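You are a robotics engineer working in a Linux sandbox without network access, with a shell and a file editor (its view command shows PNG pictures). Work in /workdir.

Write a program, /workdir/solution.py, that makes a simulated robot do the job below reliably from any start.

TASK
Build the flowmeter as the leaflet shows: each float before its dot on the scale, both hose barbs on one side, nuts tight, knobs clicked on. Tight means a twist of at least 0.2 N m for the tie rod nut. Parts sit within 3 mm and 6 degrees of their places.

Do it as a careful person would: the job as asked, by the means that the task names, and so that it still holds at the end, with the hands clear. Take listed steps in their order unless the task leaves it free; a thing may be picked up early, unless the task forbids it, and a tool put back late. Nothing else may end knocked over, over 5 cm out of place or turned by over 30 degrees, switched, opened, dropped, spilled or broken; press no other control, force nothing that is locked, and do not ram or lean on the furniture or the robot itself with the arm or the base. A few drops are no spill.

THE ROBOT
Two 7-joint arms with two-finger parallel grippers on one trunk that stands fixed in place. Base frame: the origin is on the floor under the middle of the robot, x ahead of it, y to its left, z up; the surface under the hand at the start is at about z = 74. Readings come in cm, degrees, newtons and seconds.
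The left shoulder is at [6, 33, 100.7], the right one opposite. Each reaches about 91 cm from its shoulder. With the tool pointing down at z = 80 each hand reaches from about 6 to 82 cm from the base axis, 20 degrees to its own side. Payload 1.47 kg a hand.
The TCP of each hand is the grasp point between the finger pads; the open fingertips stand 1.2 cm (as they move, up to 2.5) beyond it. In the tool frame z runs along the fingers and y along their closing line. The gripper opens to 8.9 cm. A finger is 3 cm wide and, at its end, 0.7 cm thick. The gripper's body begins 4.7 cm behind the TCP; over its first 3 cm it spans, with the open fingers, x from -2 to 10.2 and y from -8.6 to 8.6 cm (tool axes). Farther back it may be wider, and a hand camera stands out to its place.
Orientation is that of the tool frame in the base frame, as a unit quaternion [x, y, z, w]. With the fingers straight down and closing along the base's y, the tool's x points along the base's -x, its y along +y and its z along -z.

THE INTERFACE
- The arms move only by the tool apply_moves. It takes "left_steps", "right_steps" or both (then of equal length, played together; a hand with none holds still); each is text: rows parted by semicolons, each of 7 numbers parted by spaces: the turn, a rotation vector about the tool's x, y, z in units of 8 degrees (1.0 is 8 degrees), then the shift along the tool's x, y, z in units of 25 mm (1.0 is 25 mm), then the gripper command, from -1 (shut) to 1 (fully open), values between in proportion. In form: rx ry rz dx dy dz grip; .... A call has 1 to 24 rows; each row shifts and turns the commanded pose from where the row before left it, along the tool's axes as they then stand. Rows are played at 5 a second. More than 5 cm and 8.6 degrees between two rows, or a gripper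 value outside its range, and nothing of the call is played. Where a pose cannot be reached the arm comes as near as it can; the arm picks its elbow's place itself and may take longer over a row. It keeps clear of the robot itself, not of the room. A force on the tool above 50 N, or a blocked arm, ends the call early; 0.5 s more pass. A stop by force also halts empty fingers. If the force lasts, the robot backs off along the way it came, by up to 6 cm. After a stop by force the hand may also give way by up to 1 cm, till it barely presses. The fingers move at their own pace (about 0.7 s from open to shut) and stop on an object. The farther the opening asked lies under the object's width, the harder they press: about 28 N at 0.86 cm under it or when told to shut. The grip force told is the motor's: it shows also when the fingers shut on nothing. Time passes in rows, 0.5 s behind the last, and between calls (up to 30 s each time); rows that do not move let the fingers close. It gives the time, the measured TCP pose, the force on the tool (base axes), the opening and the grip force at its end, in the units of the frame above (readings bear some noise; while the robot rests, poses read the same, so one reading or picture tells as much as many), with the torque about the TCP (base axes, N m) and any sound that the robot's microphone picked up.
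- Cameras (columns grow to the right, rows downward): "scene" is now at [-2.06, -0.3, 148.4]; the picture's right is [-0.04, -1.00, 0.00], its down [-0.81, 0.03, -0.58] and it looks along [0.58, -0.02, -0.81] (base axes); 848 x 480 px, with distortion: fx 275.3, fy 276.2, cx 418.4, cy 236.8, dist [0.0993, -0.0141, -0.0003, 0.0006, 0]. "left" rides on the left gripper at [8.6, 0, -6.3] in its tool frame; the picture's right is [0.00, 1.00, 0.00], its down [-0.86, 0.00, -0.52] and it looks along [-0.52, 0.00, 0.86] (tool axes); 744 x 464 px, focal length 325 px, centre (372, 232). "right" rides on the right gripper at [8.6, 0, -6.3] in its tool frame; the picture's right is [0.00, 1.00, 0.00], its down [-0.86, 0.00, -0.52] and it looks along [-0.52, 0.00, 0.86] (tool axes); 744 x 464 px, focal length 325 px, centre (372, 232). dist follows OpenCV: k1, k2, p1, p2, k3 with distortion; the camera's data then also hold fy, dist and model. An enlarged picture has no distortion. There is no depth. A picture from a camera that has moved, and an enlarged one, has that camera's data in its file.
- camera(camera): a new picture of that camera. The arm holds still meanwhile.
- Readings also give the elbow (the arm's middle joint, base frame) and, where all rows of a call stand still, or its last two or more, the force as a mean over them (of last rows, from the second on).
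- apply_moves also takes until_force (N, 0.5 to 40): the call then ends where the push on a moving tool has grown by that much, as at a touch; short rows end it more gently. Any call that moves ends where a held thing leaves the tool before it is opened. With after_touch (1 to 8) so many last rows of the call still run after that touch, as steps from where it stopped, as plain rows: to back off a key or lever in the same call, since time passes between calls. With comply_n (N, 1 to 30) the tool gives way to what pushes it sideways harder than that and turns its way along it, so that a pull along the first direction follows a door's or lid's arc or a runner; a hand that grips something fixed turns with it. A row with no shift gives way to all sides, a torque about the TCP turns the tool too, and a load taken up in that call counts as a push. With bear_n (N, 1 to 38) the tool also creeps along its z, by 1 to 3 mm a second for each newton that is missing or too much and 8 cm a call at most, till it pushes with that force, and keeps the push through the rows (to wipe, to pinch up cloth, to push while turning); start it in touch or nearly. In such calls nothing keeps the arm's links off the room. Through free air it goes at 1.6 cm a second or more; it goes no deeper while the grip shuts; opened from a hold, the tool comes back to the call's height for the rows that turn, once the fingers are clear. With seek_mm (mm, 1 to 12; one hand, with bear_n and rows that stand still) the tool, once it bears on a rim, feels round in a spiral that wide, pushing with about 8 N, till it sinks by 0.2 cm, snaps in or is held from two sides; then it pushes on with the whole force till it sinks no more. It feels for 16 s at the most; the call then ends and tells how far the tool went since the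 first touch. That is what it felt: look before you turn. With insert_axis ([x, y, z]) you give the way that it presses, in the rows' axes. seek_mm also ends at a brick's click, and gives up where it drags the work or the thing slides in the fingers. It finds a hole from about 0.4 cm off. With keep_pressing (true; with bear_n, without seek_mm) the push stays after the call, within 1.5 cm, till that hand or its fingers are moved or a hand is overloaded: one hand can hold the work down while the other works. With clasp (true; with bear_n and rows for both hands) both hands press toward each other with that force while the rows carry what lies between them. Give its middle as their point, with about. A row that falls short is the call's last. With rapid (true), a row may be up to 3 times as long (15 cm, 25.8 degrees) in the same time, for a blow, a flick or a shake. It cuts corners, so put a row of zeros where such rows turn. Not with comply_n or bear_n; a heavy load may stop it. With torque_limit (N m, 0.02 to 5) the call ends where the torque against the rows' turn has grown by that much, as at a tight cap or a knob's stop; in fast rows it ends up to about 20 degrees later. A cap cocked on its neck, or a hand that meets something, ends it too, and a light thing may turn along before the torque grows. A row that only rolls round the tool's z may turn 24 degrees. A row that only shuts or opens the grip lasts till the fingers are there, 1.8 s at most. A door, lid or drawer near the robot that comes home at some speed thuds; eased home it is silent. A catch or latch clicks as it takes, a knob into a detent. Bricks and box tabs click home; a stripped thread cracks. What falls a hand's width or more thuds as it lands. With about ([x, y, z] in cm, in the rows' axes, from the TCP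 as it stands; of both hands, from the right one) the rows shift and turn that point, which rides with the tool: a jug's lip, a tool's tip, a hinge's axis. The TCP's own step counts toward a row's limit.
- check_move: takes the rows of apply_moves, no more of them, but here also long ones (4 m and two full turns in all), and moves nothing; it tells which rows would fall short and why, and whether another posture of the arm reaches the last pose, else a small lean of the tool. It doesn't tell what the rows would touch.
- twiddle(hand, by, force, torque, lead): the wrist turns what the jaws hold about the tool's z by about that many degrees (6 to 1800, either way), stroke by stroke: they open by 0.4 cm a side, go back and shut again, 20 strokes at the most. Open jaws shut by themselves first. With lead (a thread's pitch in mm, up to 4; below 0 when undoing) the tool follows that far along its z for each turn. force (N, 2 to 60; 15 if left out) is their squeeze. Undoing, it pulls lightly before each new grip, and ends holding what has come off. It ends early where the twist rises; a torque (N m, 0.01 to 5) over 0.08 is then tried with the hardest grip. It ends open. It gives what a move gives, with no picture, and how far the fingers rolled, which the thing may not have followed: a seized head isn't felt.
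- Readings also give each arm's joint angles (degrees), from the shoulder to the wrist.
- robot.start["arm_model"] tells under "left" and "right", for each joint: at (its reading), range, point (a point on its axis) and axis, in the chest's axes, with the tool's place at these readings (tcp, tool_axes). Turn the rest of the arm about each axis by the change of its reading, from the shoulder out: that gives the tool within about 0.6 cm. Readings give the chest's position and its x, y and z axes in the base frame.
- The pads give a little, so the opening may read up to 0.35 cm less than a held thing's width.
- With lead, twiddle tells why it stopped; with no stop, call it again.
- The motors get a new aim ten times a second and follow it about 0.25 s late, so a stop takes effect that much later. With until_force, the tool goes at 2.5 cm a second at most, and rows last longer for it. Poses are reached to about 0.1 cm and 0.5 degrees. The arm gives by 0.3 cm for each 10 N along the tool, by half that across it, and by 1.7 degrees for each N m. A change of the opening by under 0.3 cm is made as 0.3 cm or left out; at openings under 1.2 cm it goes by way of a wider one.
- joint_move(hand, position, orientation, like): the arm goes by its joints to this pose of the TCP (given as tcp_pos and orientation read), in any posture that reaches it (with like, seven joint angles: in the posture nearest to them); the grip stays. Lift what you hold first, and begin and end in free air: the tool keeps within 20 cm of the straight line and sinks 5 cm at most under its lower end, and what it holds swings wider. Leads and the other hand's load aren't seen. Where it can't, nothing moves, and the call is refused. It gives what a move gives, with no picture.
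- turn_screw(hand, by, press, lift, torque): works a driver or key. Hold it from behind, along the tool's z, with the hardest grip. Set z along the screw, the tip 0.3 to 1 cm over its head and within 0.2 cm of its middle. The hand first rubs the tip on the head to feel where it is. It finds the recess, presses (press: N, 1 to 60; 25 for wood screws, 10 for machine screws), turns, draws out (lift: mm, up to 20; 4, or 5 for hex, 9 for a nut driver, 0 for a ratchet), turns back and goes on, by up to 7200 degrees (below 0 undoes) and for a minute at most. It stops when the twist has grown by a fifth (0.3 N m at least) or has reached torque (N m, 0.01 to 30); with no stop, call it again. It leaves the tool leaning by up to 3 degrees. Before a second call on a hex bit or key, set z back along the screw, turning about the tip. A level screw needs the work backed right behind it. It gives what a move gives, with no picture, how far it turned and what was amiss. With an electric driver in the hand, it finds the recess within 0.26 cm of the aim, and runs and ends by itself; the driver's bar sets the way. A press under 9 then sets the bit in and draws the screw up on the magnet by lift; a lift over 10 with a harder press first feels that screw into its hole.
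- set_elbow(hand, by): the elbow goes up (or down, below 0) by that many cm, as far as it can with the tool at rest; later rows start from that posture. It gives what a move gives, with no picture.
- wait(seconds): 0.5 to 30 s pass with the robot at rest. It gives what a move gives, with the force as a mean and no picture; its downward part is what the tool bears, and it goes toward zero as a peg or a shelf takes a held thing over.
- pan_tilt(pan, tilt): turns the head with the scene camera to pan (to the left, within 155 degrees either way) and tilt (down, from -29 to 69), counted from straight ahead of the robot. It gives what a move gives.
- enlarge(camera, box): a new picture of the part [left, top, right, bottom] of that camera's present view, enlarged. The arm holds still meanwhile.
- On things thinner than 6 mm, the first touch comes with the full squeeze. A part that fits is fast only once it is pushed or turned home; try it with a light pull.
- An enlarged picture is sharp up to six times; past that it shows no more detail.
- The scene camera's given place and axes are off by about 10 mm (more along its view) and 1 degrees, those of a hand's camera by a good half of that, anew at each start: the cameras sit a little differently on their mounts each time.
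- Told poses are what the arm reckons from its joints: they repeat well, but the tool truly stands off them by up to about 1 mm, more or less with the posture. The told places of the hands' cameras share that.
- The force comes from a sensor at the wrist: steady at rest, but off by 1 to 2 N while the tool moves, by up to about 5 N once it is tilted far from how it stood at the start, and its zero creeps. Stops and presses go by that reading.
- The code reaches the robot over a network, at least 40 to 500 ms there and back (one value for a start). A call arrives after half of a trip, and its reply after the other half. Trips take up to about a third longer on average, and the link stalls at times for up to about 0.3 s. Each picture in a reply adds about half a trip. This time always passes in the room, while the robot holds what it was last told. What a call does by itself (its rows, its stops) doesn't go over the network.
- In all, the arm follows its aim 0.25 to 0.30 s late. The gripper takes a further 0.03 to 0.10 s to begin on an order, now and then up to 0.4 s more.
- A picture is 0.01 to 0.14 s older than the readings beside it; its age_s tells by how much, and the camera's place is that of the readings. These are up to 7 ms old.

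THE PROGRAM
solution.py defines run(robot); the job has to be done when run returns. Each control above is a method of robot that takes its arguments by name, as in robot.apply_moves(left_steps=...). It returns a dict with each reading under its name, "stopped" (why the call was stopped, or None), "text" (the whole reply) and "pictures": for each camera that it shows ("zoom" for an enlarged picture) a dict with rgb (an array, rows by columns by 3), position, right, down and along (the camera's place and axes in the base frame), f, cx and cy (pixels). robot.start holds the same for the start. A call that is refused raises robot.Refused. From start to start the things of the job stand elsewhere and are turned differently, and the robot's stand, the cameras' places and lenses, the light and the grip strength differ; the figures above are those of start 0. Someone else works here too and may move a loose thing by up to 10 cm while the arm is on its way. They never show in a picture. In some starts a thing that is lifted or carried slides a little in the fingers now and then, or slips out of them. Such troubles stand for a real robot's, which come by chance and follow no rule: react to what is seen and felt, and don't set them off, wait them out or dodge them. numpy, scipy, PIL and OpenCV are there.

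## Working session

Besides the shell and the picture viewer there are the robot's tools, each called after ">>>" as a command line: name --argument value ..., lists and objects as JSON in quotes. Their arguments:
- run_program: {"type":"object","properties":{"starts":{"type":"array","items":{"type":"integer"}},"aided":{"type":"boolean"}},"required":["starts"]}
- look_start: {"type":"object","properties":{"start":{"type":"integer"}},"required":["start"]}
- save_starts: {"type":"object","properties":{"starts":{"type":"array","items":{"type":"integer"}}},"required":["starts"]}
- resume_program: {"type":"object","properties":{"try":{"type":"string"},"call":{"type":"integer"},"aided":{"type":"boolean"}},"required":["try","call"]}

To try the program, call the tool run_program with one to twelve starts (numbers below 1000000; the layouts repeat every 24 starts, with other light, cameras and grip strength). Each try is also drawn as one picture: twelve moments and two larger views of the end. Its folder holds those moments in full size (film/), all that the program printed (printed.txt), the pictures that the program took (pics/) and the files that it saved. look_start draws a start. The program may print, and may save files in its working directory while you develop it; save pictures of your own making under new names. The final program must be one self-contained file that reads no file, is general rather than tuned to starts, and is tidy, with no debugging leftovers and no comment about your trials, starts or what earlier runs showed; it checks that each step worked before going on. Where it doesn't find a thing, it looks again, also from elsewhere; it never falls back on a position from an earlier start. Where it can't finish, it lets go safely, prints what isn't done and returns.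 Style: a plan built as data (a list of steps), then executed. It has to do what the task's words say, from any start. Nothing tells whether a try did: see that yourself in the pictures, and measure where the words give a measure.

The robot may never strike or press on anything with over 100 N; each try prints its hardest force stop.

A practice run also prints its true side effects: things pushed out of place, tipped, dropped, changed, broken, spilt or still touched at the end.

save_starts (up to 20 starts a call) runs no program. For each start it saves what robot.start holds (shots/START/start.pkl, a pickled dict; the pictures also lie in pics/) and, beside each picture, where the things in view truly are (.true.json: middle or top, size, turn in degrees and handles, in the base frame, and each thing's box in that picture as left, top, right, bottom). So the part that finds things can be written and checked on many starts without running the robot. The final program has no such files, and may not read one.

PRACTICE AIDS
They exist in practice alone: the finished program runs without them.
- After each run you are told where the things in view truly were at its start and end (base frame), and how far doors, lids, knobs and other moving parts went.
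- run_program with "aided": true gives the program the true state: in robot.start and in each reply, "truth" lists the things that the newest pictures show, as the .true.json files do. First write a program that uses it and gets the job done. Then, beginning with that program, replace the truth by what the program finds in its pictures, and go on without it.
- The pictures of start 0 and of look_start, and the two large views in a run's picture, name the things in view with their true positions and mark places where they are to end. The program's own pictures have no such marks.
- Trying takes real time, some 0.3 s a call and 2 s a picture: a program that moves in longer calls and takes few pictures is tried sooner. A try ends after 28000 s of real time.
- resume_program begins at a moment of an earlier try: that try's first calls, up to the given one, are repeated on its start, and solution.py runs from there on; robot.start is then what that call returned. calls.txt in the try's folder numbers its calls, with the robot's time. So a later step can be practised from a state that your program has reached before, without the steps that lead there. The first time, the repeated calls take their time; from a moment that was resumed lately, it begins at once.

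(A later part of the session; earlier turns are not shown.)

```bash
cd /workdir && ls && wc -l src/* && ls runs | tail -30
```

```text
build.py
dev
mont.py
old
pics
runs
shots
solution.py
src
start0
tmp
   272 src/01_geometry.py
   177 src/02_parts.py
   266 src/03_fitting.py
   373 src/04_finding.py
    69 src/05_kinematics.py
   502 src/06_planning.py
   165 src/07_arm.py
   198 src/08_cell.py
   446 src/09_skills.py
    63 src/10_plan.py
  2531 total
015_start28
015_start31
015_start32
015_start33
015_start36
015_start38
015_start40
015_start41
015_start45
015_start46
016_start1
016_start3
016_start5
016_start6
017_start11
017_start13
017_start19
017_start20
018_start49
018_start51
018_start53
018_start54
018_start58
018_start59
018_start61
018_start63
018_start66
018_start67
018_start68
018_start71
```

```bash
cd /workdir && cat src/01* src/02*
```

```text
"""Builds the flowmeter of the leaflet. Lengths are in cm, angles in degrees, forces in N."""
import copy
from contextlib import suppress
from dataclasses import dataclass, replace
from functools import cached_property, lru_cache, partial

import cv2
import numpy as np
from scipy.ndimage import binary_fill_holes, gaussian_filter1d
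from scipy.sparse.csgraph import dijkstra
from scipy.spatial import ConvexHull, cKDTree
from scipy.spatial.transform import Rotation


class Setback(Exception):
    """Something did not go as meant. The step may be tried again."""


# ---------------------------------------------------------------- frames and solids

X, Y, Z = np.eye(3)


def unit(v):
    v = np.asarray(v, float)
    return v / np.maximum(np.linalg.norm(v, axis=-1, keepdims=True), 1e-12)


def wrap(angle):
    return (angle + 180.0) % 360.0 - 180.0


def grid(*axes):
    """All combinations of the given values, one in each row."""
    return np.stack(np.meshgrid(*axes, indexing="ij"), -1).reshape(-1, len(axes)).astype(float)


def spaced(low, high, step):
    return np.linspace(low, high, int(np.ceil(abs(high - low) / step)) + 1)


def frame(position=(0, 0, 0), rotation=None):
    pose = np.eye(4)
    pose[:3, 3] = position
    if rotation is not None:
        pose[:3, :3] = rotation
    return pose


def shift(x=0.0, y=0.0, z=0.0):
    return frame((x, y, z))


def turn(axis, angle=1.0):
    """The turn by the rotation vector axis * angle."""
    return frame(rotation=cv2.Rodrigues(np.radians(np.asarray(axis, float) * angle))[0])


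def nudge(twist):
    """A motion from its three shifts and three turns."""
    return shift(*twist[:3]) @ turn(twist[3:])


def nudges(twists):
    motions = np.tile(np.eye(4), (len(twists), 1, 1))
    motions[:, :3, :3] = Rotation.from_rotvec(twists[:, 3:], degrees=True).as_matrix()
    motions[:, :3, 3] = twists[:, :3]
    return motions


def flats(points, headings):
    return nudges(np.column_stack([points, np.outer(headings, Z)]))


def flat(x, y, z, heading=0.0):
    return shift(x, y, z) @ turn(Z, heading)


def inverse(pose):
    return np.linalg.inv(pose)


def carry(pose, points):
    """The points as moved by one pose, or by each of many."""
    offset = pose[:3, 3] if pose.ndim == 2 else pose[:, None, :3, 3]
    return np.asarray(points, float) @ np.swapaxes(pose[..., :3, :3], -1, -2) + offset


def heading_of(vector):
    return np.degrees(np.arctan2(vector[..., 1], vector[..., 0]))


def angle_between(a, b):
    return np.degrees(np.arccos(np.clip(unit(a) @ unit(b), -1, 1)))


def rotation_vector(pose):
    return Rotation.from_matrix(pose[..., :3, :3]).as_rotvec(degrees=True)


def apart(a, b):
    """The distance and the angle between two poses."""
    return np.linalg.norm(a[:3, 3] - b[:3, 3]), np.linalg.norm(rotation_vector(inverse(a) @ b))


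def between(a, b, share):
    return frame(a[:3, 3] + share * (b[:3, 3] - a[:3, 3]), (a @ turn(rotation_vector(inverse(a) @ b), share))[:3, :3])


def segment(a, b, step):
    """Points along a straight edge, with their directions."""
    a, b = np.asarray(a, float), np.asarray(b, float)
    count = max(2, int(np.linalg.norm(b - a) / step + 0.37))
    along = (np.arange(count)[:, None] + 0.5) / count
    return a + along * (b - a), np.tile(unit(b - a), (count, 1))


def circle(radius, height, step):
    count = max(12, int(2 * np.pi * radius / step + 0.37))
    angle = np.arange(count) * 2 * np.pi / count
    cos, sin = np.cos(angle), np.sin(angle)
    return (np.column_stack([radius * cos, radius * sin, np.full(count, height)]),
            np.column_stack([-sin, cos, np.zeros(count)]))


class Box:
    """A solid. Unless it is edged its edges are not looked for; if it is clear it hides nothing."""

    def __init__(self, xs, ys, zs, pose=np.eye(4), edged=True, clear=False):
        self.low, self.high = np.sort([xs, ys, zs], axis=1).T.astype(float)
        self.pose, self.edged, self.clear = pose, edged, clear

    def distance(self, points):
        out = np.maximum(self.low - points, points - self.high)
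        return np.linalg.norm(np.maximum(out, 0), axis=-1) + np.minimum(out.max(-1), 0)

    def edges(self, eye, step):
        corners = grid(*zip(self.low, self.high))
        return [segment(corners[a], corners[a | bit], step) for a in range(8) for bit in (1, 2, 4) if not a & bit]

    def surface(self, step):
        points = grid(*(spaced(low, high, step) for low, high in zip(self.low, self.high)))
        return points[self.distance(points) > -1e-6]


class Lathe:
    """A solid turned about z. Its profile lists (radius, height) anticlockwise."""

    def __init__(self, profile, pose=np.eye(4), edged=True, clear=False):
        self.profile = np.array(profile, float)
        self.pose, self.edged, self.clear = pose, edged, clear
        self.sides = [(a, b) for a, b in zip(self.profile, np.roll(self.profile, -1, 0)) if a[0] or b[0]]
        radius, height = self.profile.T
        self.low = np.array([-radius.max(), -radius.max(), height.min()])
        self.high = np.array([radius.max(), radius.max(), height.max()])

    def distance(self, points):
        radius, height = np.hypot(points[..., 0], points[..., 1]), points[..., 2]
        nearest, inside = np.full(radius.shape, np.inf), np.zeros(radius.shape, bool)
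        for a, b in self.sides:
            (dr, dh), r, h = b - a, radius - a[0], height - a[1]
            along = np.clip((r * dr + h * dh) / (dr * dr + dh * dh), 0, 1)
            nearest = np.minimum(nearest, (r - along * dr) ** 2 + (h - along * dh) ** 2)
            if dh:
                inside ^= ((a[1] > height) != (b[1] > height)) & (r < h * dr / dh)
        return np.sqrt(nearest) * np.where(inside, -1, 1)

    def edges(self, eye, step):
        found = [circle(radius, height, step) for radius, height in self.profile if radius]
        bearing, away = np.arctan2(eye[1], eye[0]), np.hypot(eye[0], eye[1])
        for a, b in self.sides:
            dr, dh = b - a
            if dh > 0 and abs(cos := (a[0] + dr / dh * (eye[2] - a[1])) / (away + 1e-9)) < 1:
                for angle in (bearing - np.arccos(cos), bearing + np.arccos(cos)):
                    out = np.array([np.cos(angle), np.sin(angle), 0])
                    found.append(segment(a[0] * out + a[1] * Z, b[0] * out + b[1] * Z, step))
        return found

    def surface(self, step):
        return np.vstack([circle(*(a + share * (b - a)), step)[0] for a, b in self.sides
                          for share in spaced(0, 1, step / np.linalg.norm(b - a))[1:]])


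def cylinder(radius, bottom, top, pose=np.eye(4), **options):
    return Lathe([(0, bottom), (radius, bottom), (radius, top), (0, top)], pose, **options)


class Ring:
    """A round edge on a surface."""

    def __init__(self, radius, pose):
        self.radius, self.pose = radius, pose

    def edges(self, eye, step):
        return [circle(self.radius, 0.0, step)]


class Line:
    """Straight edges on a surface, from point to point."""

    def __init__(self, *points, pose=np.eye(4)):
        self.points, self.pose = points, pose

    def edges(self, eye, step):
        return [segment(a, b, step) for a, b in zip(self.points, self.points[1:])]


def oblong(xs, ys, pose):
    return Line(*[(xs[i], ys[j], 0) for i, j in ((0, 0), (1, 0), (1, 1), (0, 1), (0, 0))], pose=pose)


class Shape:
    """Solids, and marks on them that show as further edges."""

    def __init__(self, solids, marks=()):
        self.solids, self.marks = list(solids), list(marks)
        self.opaque = [solid for solid in self.solids if not solid.clear]
        self.corners = np.vstack([carry(s.pose, grid(*zip(s.low, s.high))) for s in self.solids])
        self.low, self.high = self.corners.min(0), self.corners.max(0)
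        self.middle, self.radius = (self.low + self.high) / 2, np.linalg.norm(self.high - self.low) / 2

    def joined(self, others):
        """This shape together with others, given as (shape, pose in this one's frame)."""
        def moved(piece, pose):
            piece = copy.copy(piece)
            piece.pose = pose @ piece.pose
            return piece

        return Shape(self.solids + [moved(solid, pose) for shape, pose in others for solid in shape.solids],
                     self.marks + [moved(mark, pose) for shape, pose in others for mark in shape.marks])

    @cached_property
    def hulls(self):
        """For each solid, points that span it."""
        return [carry(s.pose, s.surface(30.0 if isinstance(s, Box) else 0.6)) for s in self.solids]

    @cached_property
    def cloud(self):
        """Points all over the surface."""
        return np.vstack([carry(s.pose, s.surface(max(0.6, self.radius / 25))) for s in self.solids])

    def distance(self, points, solids=None):
        return np.min([s.distance((points - s.pose[:3, 3]) @ s.pose[:3, :3]) for s in solids or self.solids], axis=0)

    def edges(self, eye, step):
        """Points on all edges and outlines as seen from eye, their directions, and which lie on marks."""
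        points, directions, marked = [], [], []
        for piece in [solid for solid in self.solids if solid.edged] + self.marks:
            for p, d in piece.edges(carry(inverse(piece.pose), eye), step):
                points.append(carry(piece.pose, p))
                directions.append(d @ piece.pose[:3, :3].T)
                marked.append(np.full(len(p), piece in self.marks))
        return np.vstack(points), np.vstack(directions), np.concatenate(marked)

    def hides(self, points, eye, first=0.03):
        """Whether the shape stands between each point and the eye."""
        hidden = np.zeros(len(points), bool)
        rays, length = unit(eye - points), np.linalg.norm(eye - points, axis=1)
        nearest = np.einsum("ij,ij->i", self.middle - points, rays)
        miss = np.linalg.norm(points + np.maximum(nearest, 0)[:, None] * rays - self.middle, axis=1)
        gone, end = np.maximum(first, nearest - self.radius), np.minimum(length, nearest + self.radius)
        live = np.flatnonzero(miss < self.radius)
        for count in range(40):
            if not len(live) or not self.opaque:
                break
            gap = self.distance(points[live] + gone[live, None] * rays[live], self.opaque)
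            hidden[live] = gap < -0.003
            gone[live] += np.maximum(gap, 0.02 + 0.015 * count)
            live = live[~hidden[live] & (gone[live] < end[live])]
        return hidden


# ---------------------------------------------------------------- the things of the job, and the gripper

TABLE = 74.0
TAN, GREY, DARK, WHITE, GREEN, BLUE, RED, GOLD = (1 << k for k in range(8))
NEUTRAL = GREY | DARK | WHITE
COLUMNS, RODS, SLOT = (-3.8, 0.0, 3.8), (-8.0, 8.0), 2.7
FLOOR, DECK, SHOULDER, ROD_TOP = 2.2, 3.6, 13.3, 16.5


@dataclass(eq=False)
class Kind:
    """A sort of thing. Its frame lies at the middle of its bottom; x points to a barb, y to the back."""
    name: str
    shape: Shape
    colour: int = 0           # of a small round part
    patches: tuple = ()       # (points, colours) by which a large thing is searched
    tell: tuple = ()          # (points, colours) that tell which way round it stands
    headings: tuple = (0,)    # turns about z that leave its outline much the same
    holds: tuple = ()         # (kind, pose) of what stands in it at first
    width: float = 0.0        # between the fingers
    opening: float = 0.0      # the opening with which it is approached
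    release: float = 0.0      # the opening that lets it go, and approaches it where room is short
    zone: tuple = (0.0, 0.0)  # the heights between which it is held
    offsets: tuple = (0.0,)   # the places along x where it may be held
    round: bool = True

    @property
    def beacon(self):
        """The colour by which a fallen round part is searched, and the height on its axis at which that shows."""
        return (self.colour, self.shape.middle[2]) if self.colour else (BLUE, self.shape.high[2] - 0.3)


@dataclass(eq=False)
class Thing:
    kind: Kind
    pose: np.ndarray
    on: "Thing" = None    # what it stands in or on, if not the table
    seat: "Seat" = None   # where it has been built in
    lost: bool = False    # it has not turned out to be where it was seen
    fallen: bool = False  # it has been measured as it lies, from two sides

    @property
    def middle(self):
        return carry(self.pose, self.kind.shape.middle)


@dataclass(eq=False)
class Seat:
    """A place for a part. Heights count from the table."""
    kind: Kind
    place: tuple         # where the part ends up, in the base's frame
    mouth: float         # the height at which it meets what takes it
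    level: float         # the fingers stay above this height...
    rim: float = np.inf  # ...within this distance of the part's axis
    into: Kind = None    # the part that takes it, if not the base
    drop: float = 0.0    # how far above its end it is let go
    lean: float = 70.0   # how far the hand may lean
    firm: bool = True    # whether it is lowered until it bears on something
    push: float = 8.0    # the force at which the lowering ends


def around(half_length, half_width, sides=slice(None)):
    """Points on the table in front of a footprint, at its ends and behind it."""
    along, across = spaced(-half_length, half_length, 2.5), spaced(-half_width, half_width, 2.5)
    rows = [grid(along, [-half_width - 1.2], [0]), grid([-half_length - 1.5, half_length + 1.5], across, [0]),
            grid(along, [half_width + 1.2], [0])]
    return np.vstack(rows[sides])


def turned(name, profile, colour, **options):
    return Kind(name, Shape([Lathe(profile)]), colour, **options)


def plate(name, clear):
    return Kind(name, Shape([Box((-5.5, 5.5), (-0.2, 0.2), (0, 10.6), clear=clear)]), width=0.4, opening=2.0,
                release=1.0, zone=(8.7, 10.6), offsets=(-2.7, -2.3, -1.9, -1.5, -1.1, 1.1, 1.5, 1.9, 2.3, 2.7),
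                round=False)


ALONG_X = turn(Y, 90)
BASE = Kind("base", Shape(
    [Box((-10.48, 10.48), (-4.97, 4.97), (0, 1.15)), Box((-9.5, 9.5), (-3.4, 3.4), (1.15, DECK))]
    + [Lathe([(0, DECK), (0.89, DECK), (0.89, SHOULDER), (0.4, SHOULDER), (0.4, 16.25), (0.3, ROD_TOP), (0, ROD_TOP)],
             shift(x)) for x in RODS]
    + [cylinder(0.4, 9.5, 11.5, shift(z=2.4) @ ALONG_X, edged=False, clear=True)],
    [Ring(radius, shift(x, 0, DECK - depth)) for x in COLUMNS for radius, depth in ((1.56, 0), (1.41, 0.16))]
    + [oblong((-5.6, 5.6), (y - 0.385, y + 0.385), shift(z=DECK)) for y in (-SLOT, SLOT)]),
    patches=((grid(spaced(-9, 9, 3), (-2.6, 0, 2.6), [DECK]), NEUTRAL),
             (grid(spaced(-9.7, 9.7, 4), (-4.3, 4.3), [1.15]), GREY | DARK),
             (grid(RODS, [0], (6, 9, 12)), DARK), (around(10.5, 5.5), TAN)),
    tell=(grid((10.2, 10.6, 11.0), [0], (2.4, 2.55)), GOLD), headings=(0, 180))
BLOCK = Kind("valve block", Shape(
    [Box((-9.48, 9.48), (-1.59, 1.59), (0, 2.4))]
    + [Lathe([(0, 2.4), (0.8, 2.4), (0.8, 2.82), (0.295, 2.82), (0.295, 3.68), (0.19, 3.8), (0, 3.8)], shift(x))
       for x in COLUMNS]
    + [cylinder(0.4, 9.5, 11.5, shift(z=1.2) @ ALONG_X, edged=False, clear=True)],
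    [Ring(0.445, shift(x, 0, 2.4)) for x in RODS]),
    patches=((grid(spaced(-8.7, 8.7, 2), (-1, 1), [2.4]), NEUTRAL | GOLD), (grid(COLUMNS, (-0.5, 0.5), [2.8]), GOLD),
             (around(10, 2.2), TAN)),
    tell=(grid((10.2, 10.6, 11.0), [0], (1.2, 1.35)), GOLD), headings=(0, 180),
    width=3.2, opening=4.4, release=4.0, zone=(0.4, 2.4), offsets=(0.0, -2.0, 2.0), round=False)
DOTS = grid(COLUMNS, [-0.2], [9.55])
PLATES = SCALE, GUARD = plate("scale plate", False), plate("tube guard", True)
TUBE = Kind("flow tube", Shape(
    [cylinder(0.99, 0, 8.9), cylinder(1.0, 8.9, 10.5, edged=False, clear=True)],
    [Ring(1.0, shift(z=height)) for height in (2.0, 2.52, 10.0, 10.39)]),
    tell=(grid((-0.3, 0.3), (-0.3, 0.3), [2.26]), WHITE), width=2.0, opening=4.0, release=2.8, zone=(8.0, 10.5))
ROD = Kind("tie rod", Shape([cylinder(0.89, DECK, SHOULDER), cylinder(0.4, SHOULDER, ROD_TOP)]),
           width=1.79, opening=4.2, release=4.2, zone=(10.6, SHOULDER))
CUP = turned("seal cup", [(0.4, 0), (1.376, 0), (1.376, 2.3), (1.18, 2.3), (1.035, 2.16), (1.035, 0.4), (0.4, 0.4)],
             GREEN, width=1.9, opening=4.2, release=3.3, zone=(0.2, 2.3))
FLOATS = [turned(f"{name} float", [(0, 0), (0.38, 0), (0.6, 0.39), (0.6, 2.12), (0.5, 2.22), (0, 2.22)],
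                 colour, width=1.2, opening=2.6, release=1.8, zone=(0.45, 2.1))
          for name, colour in (("blue", BLUE), ("red", RED), ("gold", GOLD))]
STOP = turned("float stop", [(0, 0), (0.52, 0), (0.68, 0.12), (0.68, 0.7), (1, 0.7), (1, 1.6), (0.8, 1.8), (0, 1.8)],
              WHITE, width=2.0, opening=3.6, release=2.8, zone=(0.7, 1.6))
NUT = turned("nut", [(0.53, 0), (0.76, 0), (0.82, 0.39), (1.27, 0.39), (1.27, 1.39), (0.476, 1.39), (0.42, 0.1)],
             GOLD, width=2.55, opening=4.1, release=3.4, zone=(0.39, 1.39))
KNOB = turned("knob", [(0.4, 0), (0.973, 0), (0.973, 1.53), (0.853, 1.69), (0, 1.69), (0, 1.1), (0.4, 1.1)],
              DARK, width=2.0, opening=3.6, release=2.8, zone=(0.2, 1.53))
SMALL = [CUP, *FLOATS, STOP, NUT, KNOB]

PEGS = [shift(x, 6.5, 1.5) for x in (-6.5, 0, 6.5)]
RACK = Kind("rack", Shape(
    [Box((-9.5, 9.5), (-9.5, 9.5), (0, 1.5))] + [cylinder(0.65, 0, 2.4, peg, edged=False, clear=True) for peg in PEGS],
    [Ring(0.63, shift(x, y, 1.5)) for x in (-6.5, 0, 6.5) for y in (-7.0, -0.5)]),
    patches=((grid(spaced(-8.5, 8.5, 3), spaced(-8.5, 8.5, 3), [1.5]), GREY | DARK), (around(9.5, 9.5), TAN)),
    headings=(0, 90, 180, 270), holds=tuple((TUBE, peg) for peg in PEGS))
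STAND = Kind("stand", Shape(
    [Box((-6, 6), (-4, 4), (0, 0.6))]
    + [Box((-6, 6), (side * inner, side * outer), (0.6, 2.4)) for side in (-1, 1)
       for inner, outer in ((1.6, 2.54), (3.08, 4))]),
    patches=((grid(spaced(-5, 5, 2.5), (-3.5, -1.5, 0.5), [2]), GREY | DARK),
             (grid((-4.8, -2, 2, 4.8), [2.6], (7.5, 9, 10.5)), WHITE | GREY), (around(6, 4), TAN)),
    tell=(np.vstack([DOTS + (x, 2.8, 0.6) for x in (-0.3, 0, 0.3)]), BLUE | RED | GOLD),
    holds=((GUARD, shift(0, -2.8, 0.6)), (SCALE, shift(0, 2.8, 0.6))))
BOARD = turn(X, 60)
LEAFLET = Kind("leaflet", Shape(
    [Box((-21.2, 21.2), (0, 30.4), (-0.3, 0), BOARD), Box((-21.2, 21.2), (15, 19.5), (0, 25), edged=False, clear=True),
     Box((-21.2, 21.2), (7, 15), (0, 11), edged=False, clear=True)],
    [oblong((5.6, 19.5), (1.3, 7.85), BOARD)]),
    patches=((carry(BOARD, grid((-20.4, -10, 0, 10, 20.4), (0.6, 9, 18.5, 27.5), [0])), WHITE),
             (carry(BOARD, grid(spaced(6.5, 18.5, 3), (2, 7), [0])), GREY | DARK),
             (grid(spaced(-20, 20, 4), [-1.5], [0]), TAN), (grid((-23.5, 23.5), (1, 4, 7), [0]), TAN)))
LARGE = [LEAFLET, RACK, BASE, STAND, BLOCK]
STOCK = {BASE: 1, LEAFLET: 1, CUP: 3, TUBE: 3, STOP: 3, GUARD: 1, SCALE: 1, BLOCK: 1, NUT: 2, KNOB: 3,
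         **{kind: 1 for kind in FLOATS}}

FULL_OPENING = 8.87
BODY = Shape([Box((-2.7, 2.7), (-5.2, 5.2), (-9, -4.7)), Box((-3.7, 3.7), (-5.3, 5.3), (-18, -9)),
              cylinder(4.6, -30, -18), Box((-5.5, -3), (-1.7, 1.7), (-12, -8.3)),
              Box((3, 8.5), (-1, 1), (-12.3, -8)), Box((7.5, 11.1), (-1.4, 1.4), (-9.8, -6.3))])
FINGERS_DOWN = turn(Y, 180)
MOUNT = frame((8.6, 0, -6.3), np.column_stack([Y, unit((-0.856, 0, -0.517)), unit((-0.517, 0, 0.856))]))


def fingertip(opening):
    """How far the fingertips stand beyond the TCP."""
    return np.sqrt(5.41 ** 2 - (opening / 2 - 0.92) ** 2) - 2.89


@lru_cache(maxsize=64)
def fingers(opening):
    """The fingers and their links, marked where the hand's own camera sees sharp edges."""
    tip, half, solids, marks = fingertip(opening), opening / 2, [], []
    for side in (-1, 1):
        at = shift(0, side * half, tip)
        solids += [Box((-x, x), (side * inner, side * outer), zs, at, edged=False) for x, inner, outer, zs in (
            (1.57, 0, 0.7, (-4.1, 0)), (0.85, 0.7, 1.35, (-4.1, -0.9)), (1.35, 0.2, 2.4, (-5.3, -3.9)),
            (1.35, 0.2, min(5.2 - 0.05 * opening, 8.6 - half), (-8.5 - tip, -5.1)))]
        marks += [Line(*[(x, side * y, z) for x, y, z in line], pose=at) for line in (
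            ((1.574, 0.7, -0.5), (1.574, 0.7, -3.6)), ((1.454, 0.25, -0.143), (1.454, 0.6, -0.143)),
            ((1.457, 0, -0.7), (1.457, 0, -3.4)), ((-1.457, 0, -0.7), (-1.457, 0, -3.4)),
            ((1, 0, -0.17), (-1, 0, -0.17)))]
    return Shape(solids, marks)
```

```bash
cd /workdir && cat src/03* 
```

```text
# ---------------------------------------------------------------- pictures, and shapes fitted to them

def disc(width):
    return cv2.getStructuringElement(cv2.MORPH_ELLIPSE, (2 * round(width / 2) + 1,) * 2)


class Picture:
    """The pixels of a picture and the maps made from them. white is the table's tint in that camera, if known."""

    def __init__(self, data, white=None):
        self.rgb = np.ascontiguousarray(data["rgb"], dtype=np.uint8)
        self.f, self.centre = float(data["f"]), np.array([data["cx"], data["cy"]], float)
        self.size = np.array(self.rgb.shape[1::-1])
        self.tone = cv2.GaussianBlur(np.log(self.rgb.astype(np.float32) + 20), (0, 0), 0.8)
        red, green, blue = cv2.split(np.log(cv2.GaussianBlur(self.rgb.astype(np.float32), (0, 0), 0.8) + 8))
        self.tint = cv2.merge([red - green, green - blue, (red + green + blue) / 3])
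        self.table = self.table_tint(white)
        self.maps = {}

    def table_tint(self, known):
        """The table's redness, yellowness and brightness. It is the warmest of the common pale colours."""
        tints = cv2.blur(self.tint, (5, 5))[::4, ::4].reshape(-1, 3)
        if known is None:
            bright = tints[tints[:, 2] > 4.2]
            options = grid(spaced(-0.06, 0.3, 0.01), spaced(0, 0.34, 0.01))
            shares = np.array([(np.abs(bright[:, :2] - option) < 0.02).all(1).mean() for option in options])
            best = options[np.argmax(np.minimum(shares, 0.05) ** 2 * np.exp(6 * options.sum(1)))]
            known = np.median(bright[(np.abs(bright[:, :2] - best) < 0.04).all(1)], axis=0)
        alike = (np.abs(tints - known) < (0.05, 0.06, 0.6)).all(1)
        return np.median(tints[alike], axis=0) if alike.mean() > 0.12 else known

    @cached_property
    def colours(self):
        return self.classify(1.0)

    def classify(self, gain):
        """The colour of each pixel, as one of the flags TAN to GOLD. A gain over 1 makes up for pale tints."""
        redder, yellower, brighter = cv2.split(((self.tint - self.table) * (gain, gain, 1)).astype(np.float32))
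        rules = ((GREEN, (redder < -0.28) & (yellower > -0.2)), (BLUE, yellower < -0.45), (RED, redder > 0.55),
                 (GOLD, yellower > 0.25), (DARK, brighter < -0.85),
                 (TAN, (np.abs(redder) < 0.06) & (np.abs(yellower - 0.02) < 0.1) & (brighter < 0.3)),
                 (WHITE, brighter > 0.22))
        return np.select([rule for _, rule in rules], [colour for colour, _ in rules], GREY).astype(np.uint8)

    def edge_maps(self, slack):
        """For eight directions: how well an edge within slack pixels runs that way."""
        if slack not in self.maps:
            dx, dy = (cv2.Sobel(self.tone, cv2.CV_32F, *order, scale=1 / 8) for order in ((1, 0), (0, 1)))
            xx, yy, xy = (cv2.GaussianBlur((a * b).sum(2), (0, 0), 1.0) for a, b in ((dx, dx), (dy, dy), (dx, dy)))
            maps = []
            for angle in np.arange(8) * np.pi / 4:
                energy = np.maximum((xx - yy) * np.cos(angle) + 2 * xy * np.sin(angle) - 0.5 * (xx + yy), 0)
                strength = cv2.dilate(energy / (energy + 0.03 ** 2), disc(2 * slack))
                maps.append(cv2.GaussianBlur(strength, (0, 0), 0.6 * slack + 0.3))
            self.maps[slack] = (maps - 0.5 * np.mean(maps, axis=0)).astype(np.float16)
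        return self.maps[slack]


class Camera:
    """A pinhole camera: its pose, focal length, centre and size."""

    def __init__(self, pose, f, centre, size):
        self.pose, self.f, self.centre, self.size = pose, f, centre, size
        self.eye = pose[:3, 3]

    def depth(self, points):
        return (points - self.eye) @ self.pose[:3, 2]

    def project(self, points):
        seen = (points - self.eye) @ self.pose[:3, :3]
        return self.centre + self.f * seen[..., :2] / np.maximum(seen[..., 2:], 0.5)

    def at_height(self, pixels, height):
        across = (np.asarray(pixels, float) - self.centre) / self.f
        rays = np.concatenate([across, np.ones_like(across[..., :1])], -1) @ self.pose[:3, :3].T
        return self.eye + rays * (height - self.eye[2]) / np.minimum(rays[..., 2:], -1e-3)

    def inside(self, pixels, margin=0.0):
        return np.all((pixels >= margin) & (pixels <= self.size - 1 - margin), axis=-1)

    def scale(self, point):
        """Pixels to the cm at that point."""
        return self.f / np.maximum(self.depth(point), 1.0)

    def silhouette(self, placed, margin=0):
        """The pixels that these (shape, pose) pairs cover."""
        mask = np.zeros(self.size[::-1], np.uint8)
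        for shape, pose in placed:
            for hull in shape.hulls:
                points = carry(pose, hull)
                if self.depth(points).min() > 0.6:
                    cv2.fillConvexPoly(mask, cv2.convexHull(np.round(self.project(points)).astype(np.int32)), 1)
        return cv2.dilate(mask, np.ones((2 * margin + 1,) * 2, np.uint8)) > 0

    def lookup(self, image, points):
        """The image's value at each point, zero outside it."""
        pixels = np.round(self.project(points)).astype(int)
        inside = self.inside(pixels) & (self.depth(points) > 1)
        return image[pixels[..., 1] * inside, pixels[..., 0] * inside] * inside


class View(Camera):
    """A picture, where its camera stood, and the (shape, pose) pairs that may be in the way."""

    def __init__(self, picture, pose, screens=()):
        super().__init__(pose, picture.f, picture.centre, picture.size)
        self.picture, self.screens = picture, list(screens)

    def behind(self, screens):
        return View(self.picture, self.pose, self.screens + list(screens))

    @cached_property
    def colours(self):
        """The picture's colours, zero where a screen is."""
        return self.picture.colours * ~self.silhouette(self.screens, 4)

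    def screened(self, points):
        hidden = np.zeros(len(points), bool)
        for shape, pose in self.screens:
            back, live = inverse(pose), np.flatnonzero(~hidden)
            hidden[live] = shape.hides(carry(back, points[live]), carry(back, self.eye))
        return hidden

    def outline(self, shape, pose, spacing=5.0, margin=2.0):
        """The edge points that should show (in the shape's frame), their pixels and the edges' normals."""
        eye = carry(inverse(pose), self.eye)
        step = max(spacing / self.scale(carry(pose, shape.middle)), shape.radius / 100)
        points, directions, marked = shape.edges(eye, step)
        placed = carry(pose, points)
        pixels = self.project(placed)
        along = self.project(placed + 0.01 * directions @ pose[:3, :3].T) - pixels
        keep = np.flatnonzero(self.inside(pixels, margin) & (self.depth(placed) > 2)
                              & (np.linalg.norm(along, axis=1) > 0.002 * self.scale(placed)))
        keep = keep[~shape.hides(points[keep], eye, np.where(marked[keep], 0.45, 0.03))]
        keep = keep[~self.screened(placed[keep])]
        return points[keep], pixels[keep], unit(along[keep, ::-1] * (1, -1))

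    def nearest_edges(self, pixels, normals, reach):
        """How far along each normal the likeliest edge lies, and how clear it is (0 to 1)."""
        if not len(pixels):
            return np.zeros(0), np.zeros(0)
        offsets = np.arange(-np.ceil(reach) - 2, np.ceil(reach) + 2.1, 0.5)
        beside = normals[:, None, None, ::-1] * (1, -1) * np.arange(-2, 3)[:, None]
        places = pixels[:, None, None] + normals[:, None, None] * offsets[:, None, None] + beside
        profile = cv2.remap(self.picture.tone, places.reshape(len(pixels), -1, 2).astype(np.float32), None,
                            cv2.INTER_LINEAR, borderMode=cv2.BORDER_REPLICATE).reshape(len(pixels), -1, 5, 3).mean(2)
        slope = np.linalg.norm(profile[:, 2:] - profile[:, :-2], axis=2)
        before, here, after, offsets = slope[:, :-2], slope[:, 1:-1], slope[:, 2:], offsets[2:-2]
        clear = np.where((here >= before) & (here > after), np.clip((here - 0.012) / (here + 0.04), 0, 1), 0)
        best = np.argmax(clear * np.sqrt(here) * np.exp(-2 * (offsets / reach) ** 2), axis=1)
        pick = np.arange(len(pixels)), best
        bend = np.minimum(before[pick] - 2 * here[pick] + after[pick], -1e-9)
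        return offsets[best] + np.clip(0.25 * (before[pick] - after[pick]) / bend, -0.5, 0.5), clear[pick]

    def support(self, shape, pose):
        """How many points of the shape's edges the picture shows in place, and how many were tested."""
        _, pixels, normals = self.outline(shape, pose)
        slack = 0.6 + 0.04 * self.scale(carry(pose, shape.middle))
        offset, clear = self.nearest_edges(pixels, normals, 2 * slack)
        return (np.minimum(2.5 * clear, 1) * np.exp(-0.5 * (offset / slack) ** 4)).sum(), len(pixels)


def align(scene, spread, reaches, start=None):
    """Fits numbers to pictures. scene(numbers) lists (view, shape, pose); spread is their doubt about zero."""
    spread = np.asarray(spread, float)
    numbers = np.zeros(len(spread)) if start is None else np.array(start, float)
    for reach in reaches:
        matches = []
        for view, shape, pose in scene(numbers):
            points, pixels, normals = view.outline(shape, pose)
            offset, clear = view.nearest_edges(pixels, normals, reach)
            matches.append((points, normals, (pixels * normals).sum(1) + offset, clear))

        def misfit(numbers):
            return np.concatenate([(view.project(carry(pose, points)) * normals).sum(1) - found for
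                                   (view, _, pose), (points, normals, found, _) in zip(scene(numbers), matches)])

        error, clear = misfit(numbers), np.concatenate([match[3] for match in matches])
        slopes = np.column_stack([(misfit(numbers + 1e-3 * step) - error) / 1e-3 for step in np.eye(len(spread))])
        change = np.zeros(len(spread))
        for width in np.linspace(0.6, 0.25, 6) * reach:
            weighted = slopes.T * clear / (1 + ((error + slopes @ change) / width) ** 2) ** 2 / 4
            change = -np.linalg.solve(weighted @ slopes + np.diag(spread ** -2),
                                      weighted @ error + numbers / spread ** 2)
        numbers += change
    return numbers


def edge_scores(view, shape, pose, motions, slack):
    """How well the shape's edges meet the picture's after each of many small motions in its frame."""
    points, _, normals = view.outline(shape, pose, spacing=max(4, 1.5 * slack), margin=-20)
    if len(points) < 8:
        return np.zeros(len(motions))
    thin = len(points) // 250 + 1
    way = np.round(np.arctan2(normals[::thin, 1], normals[::thin, 0]) * 8 / np.pi).astype(int) % 8
    maps, scores = view.picture.edge_maps(slack), []
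    for some in np.array_split(pose @ motions, len(motions) // 2000 + 1):
        moved = np.round(view.project(carry(some, points[::thin]))).astype(int)
        inside = view.inside(moved)
        scores.append((maps[way, moved[..., 1] * inside, moved[..., 0] * inside] * inside).sum(1, dtype=float))
    return np.concatenate(scores) * thin


@dataclass
class Fit:
    pose: np.ndarray
    support: float  # the share of the tested edge points that were found in place
    tested: int

    @property
    def merit(self):
        """The support, weighted so that of two good fits the one that explains more edges wins."""
        return self.support * (self.tested / 200) ** 0.2


def judge(views, shape, pose):
    found, tested = np.sum([view.support(shape, pose) for view in views], axis=0)
    return Fit(pose, found / (tested + 3), int(tested))


def prefer(first, second, margin):
    """The first of two fits, unless the second is better by that margin."""
    return second if second.support > first.support + margin else first


def fit(views, shape, guess, doubt, play=(0,) * 6, pivot=None, tries=3):
    """The pose near the guess that the views show.

    doubt and play hold three shifts and three turns in the pivot's frame: the first are searched through, the second
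    only adjusted at the end.
    """
    doubt, spread = np.asarray(doubt, float), np.maximum(doubt, play)
    free = np.flatnonzero(spread)
    inner = shift(*shape.middle) if pivot is None else inverse(guess) @ pivot
    lever = np.radians(0.7 * np.linalg.norm(shape.corners - inner[:3, 3], axis=1).max())
    pixels = max(view.scale(carry(guess, shape.middle)) for view in views) * np.repeat([1, lever], 3)
    slack = next(s for s in (2, 3, 4, 6, 9, 13, 20, 30, 50, 200) if np.prod(doubt * pixels // (1.5 * s) * 2 + 1) < 9000)
    twists = grid(*(np.linspace(-d, d, 2 * n + 1) * (n > 0) for d, n in
                    zip(doubt, (doubt * pixels // (1.5 * slack)).astype(int))))
    scores = sum(edge_scores(view, shape, guess, inner @ nudges(twists) @ inverse(inner), slack) for view in views)
    scores *= 1 - 0.1 * ((twists[:, free] / spread[free]) ** 2).mean(1)
    reaches = [reach for reach in (22, 14, 9, 6, 4) if reach <= 2 * slack] + [3, 2.5, 2]

    def posed(numbers):
        return guess @ inner @ nudge(np.bincount(free, numbers, 6)) @ inverse(inner)

    fits, enough = [], 0.8 * scores.max()
    while not fits or len(fits) < tries and scores.max() > max(enough, 0):
        start = twists[np.argmax(scores)]
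        scores[(np.abs(twists - start) * pixels).max(1) < 3.2 * slack] = -1
        numbers = align(lambda n: [(view, shape, posed(n)) for view in views], spread[free], reaches, start[free])
        fits.append(judge(views, shape, posed(numbers)))
    return max(fits, key=lambda found: found.support)


def calibrate(shots):
    """Where a hand's camera sits in the tool frame, from (picture, opening) pairs that show the fingers."""
    picture, opening = shots[0]
    rough = fit([View(picture, MOUNT)], fingers(opening), np.eye(4), (1.2, 1.2, 1.5, 0, 0, 0), pivot=MOUNT)
    start = np.append((inverse(rough.pose @ MOUNT) @ MOUNT)[:3, 3], np.zeros(3))
    numbers = align(lambda n: [(View(picture, MOUNT @ nudge(n)), fingers(opening), np.eye(4))
                               for picture, opening in shots], (0.7, 0.7, 1, 1, 1, 1), (9, 6, 4, 3, 3, 2, 2), start)
    mount = MOUNT @ nudge(numbers)
    return mount, judge([View(shots[-1][0], mount)], fingers(shots[-1][1]), np.eye(4)).support
```

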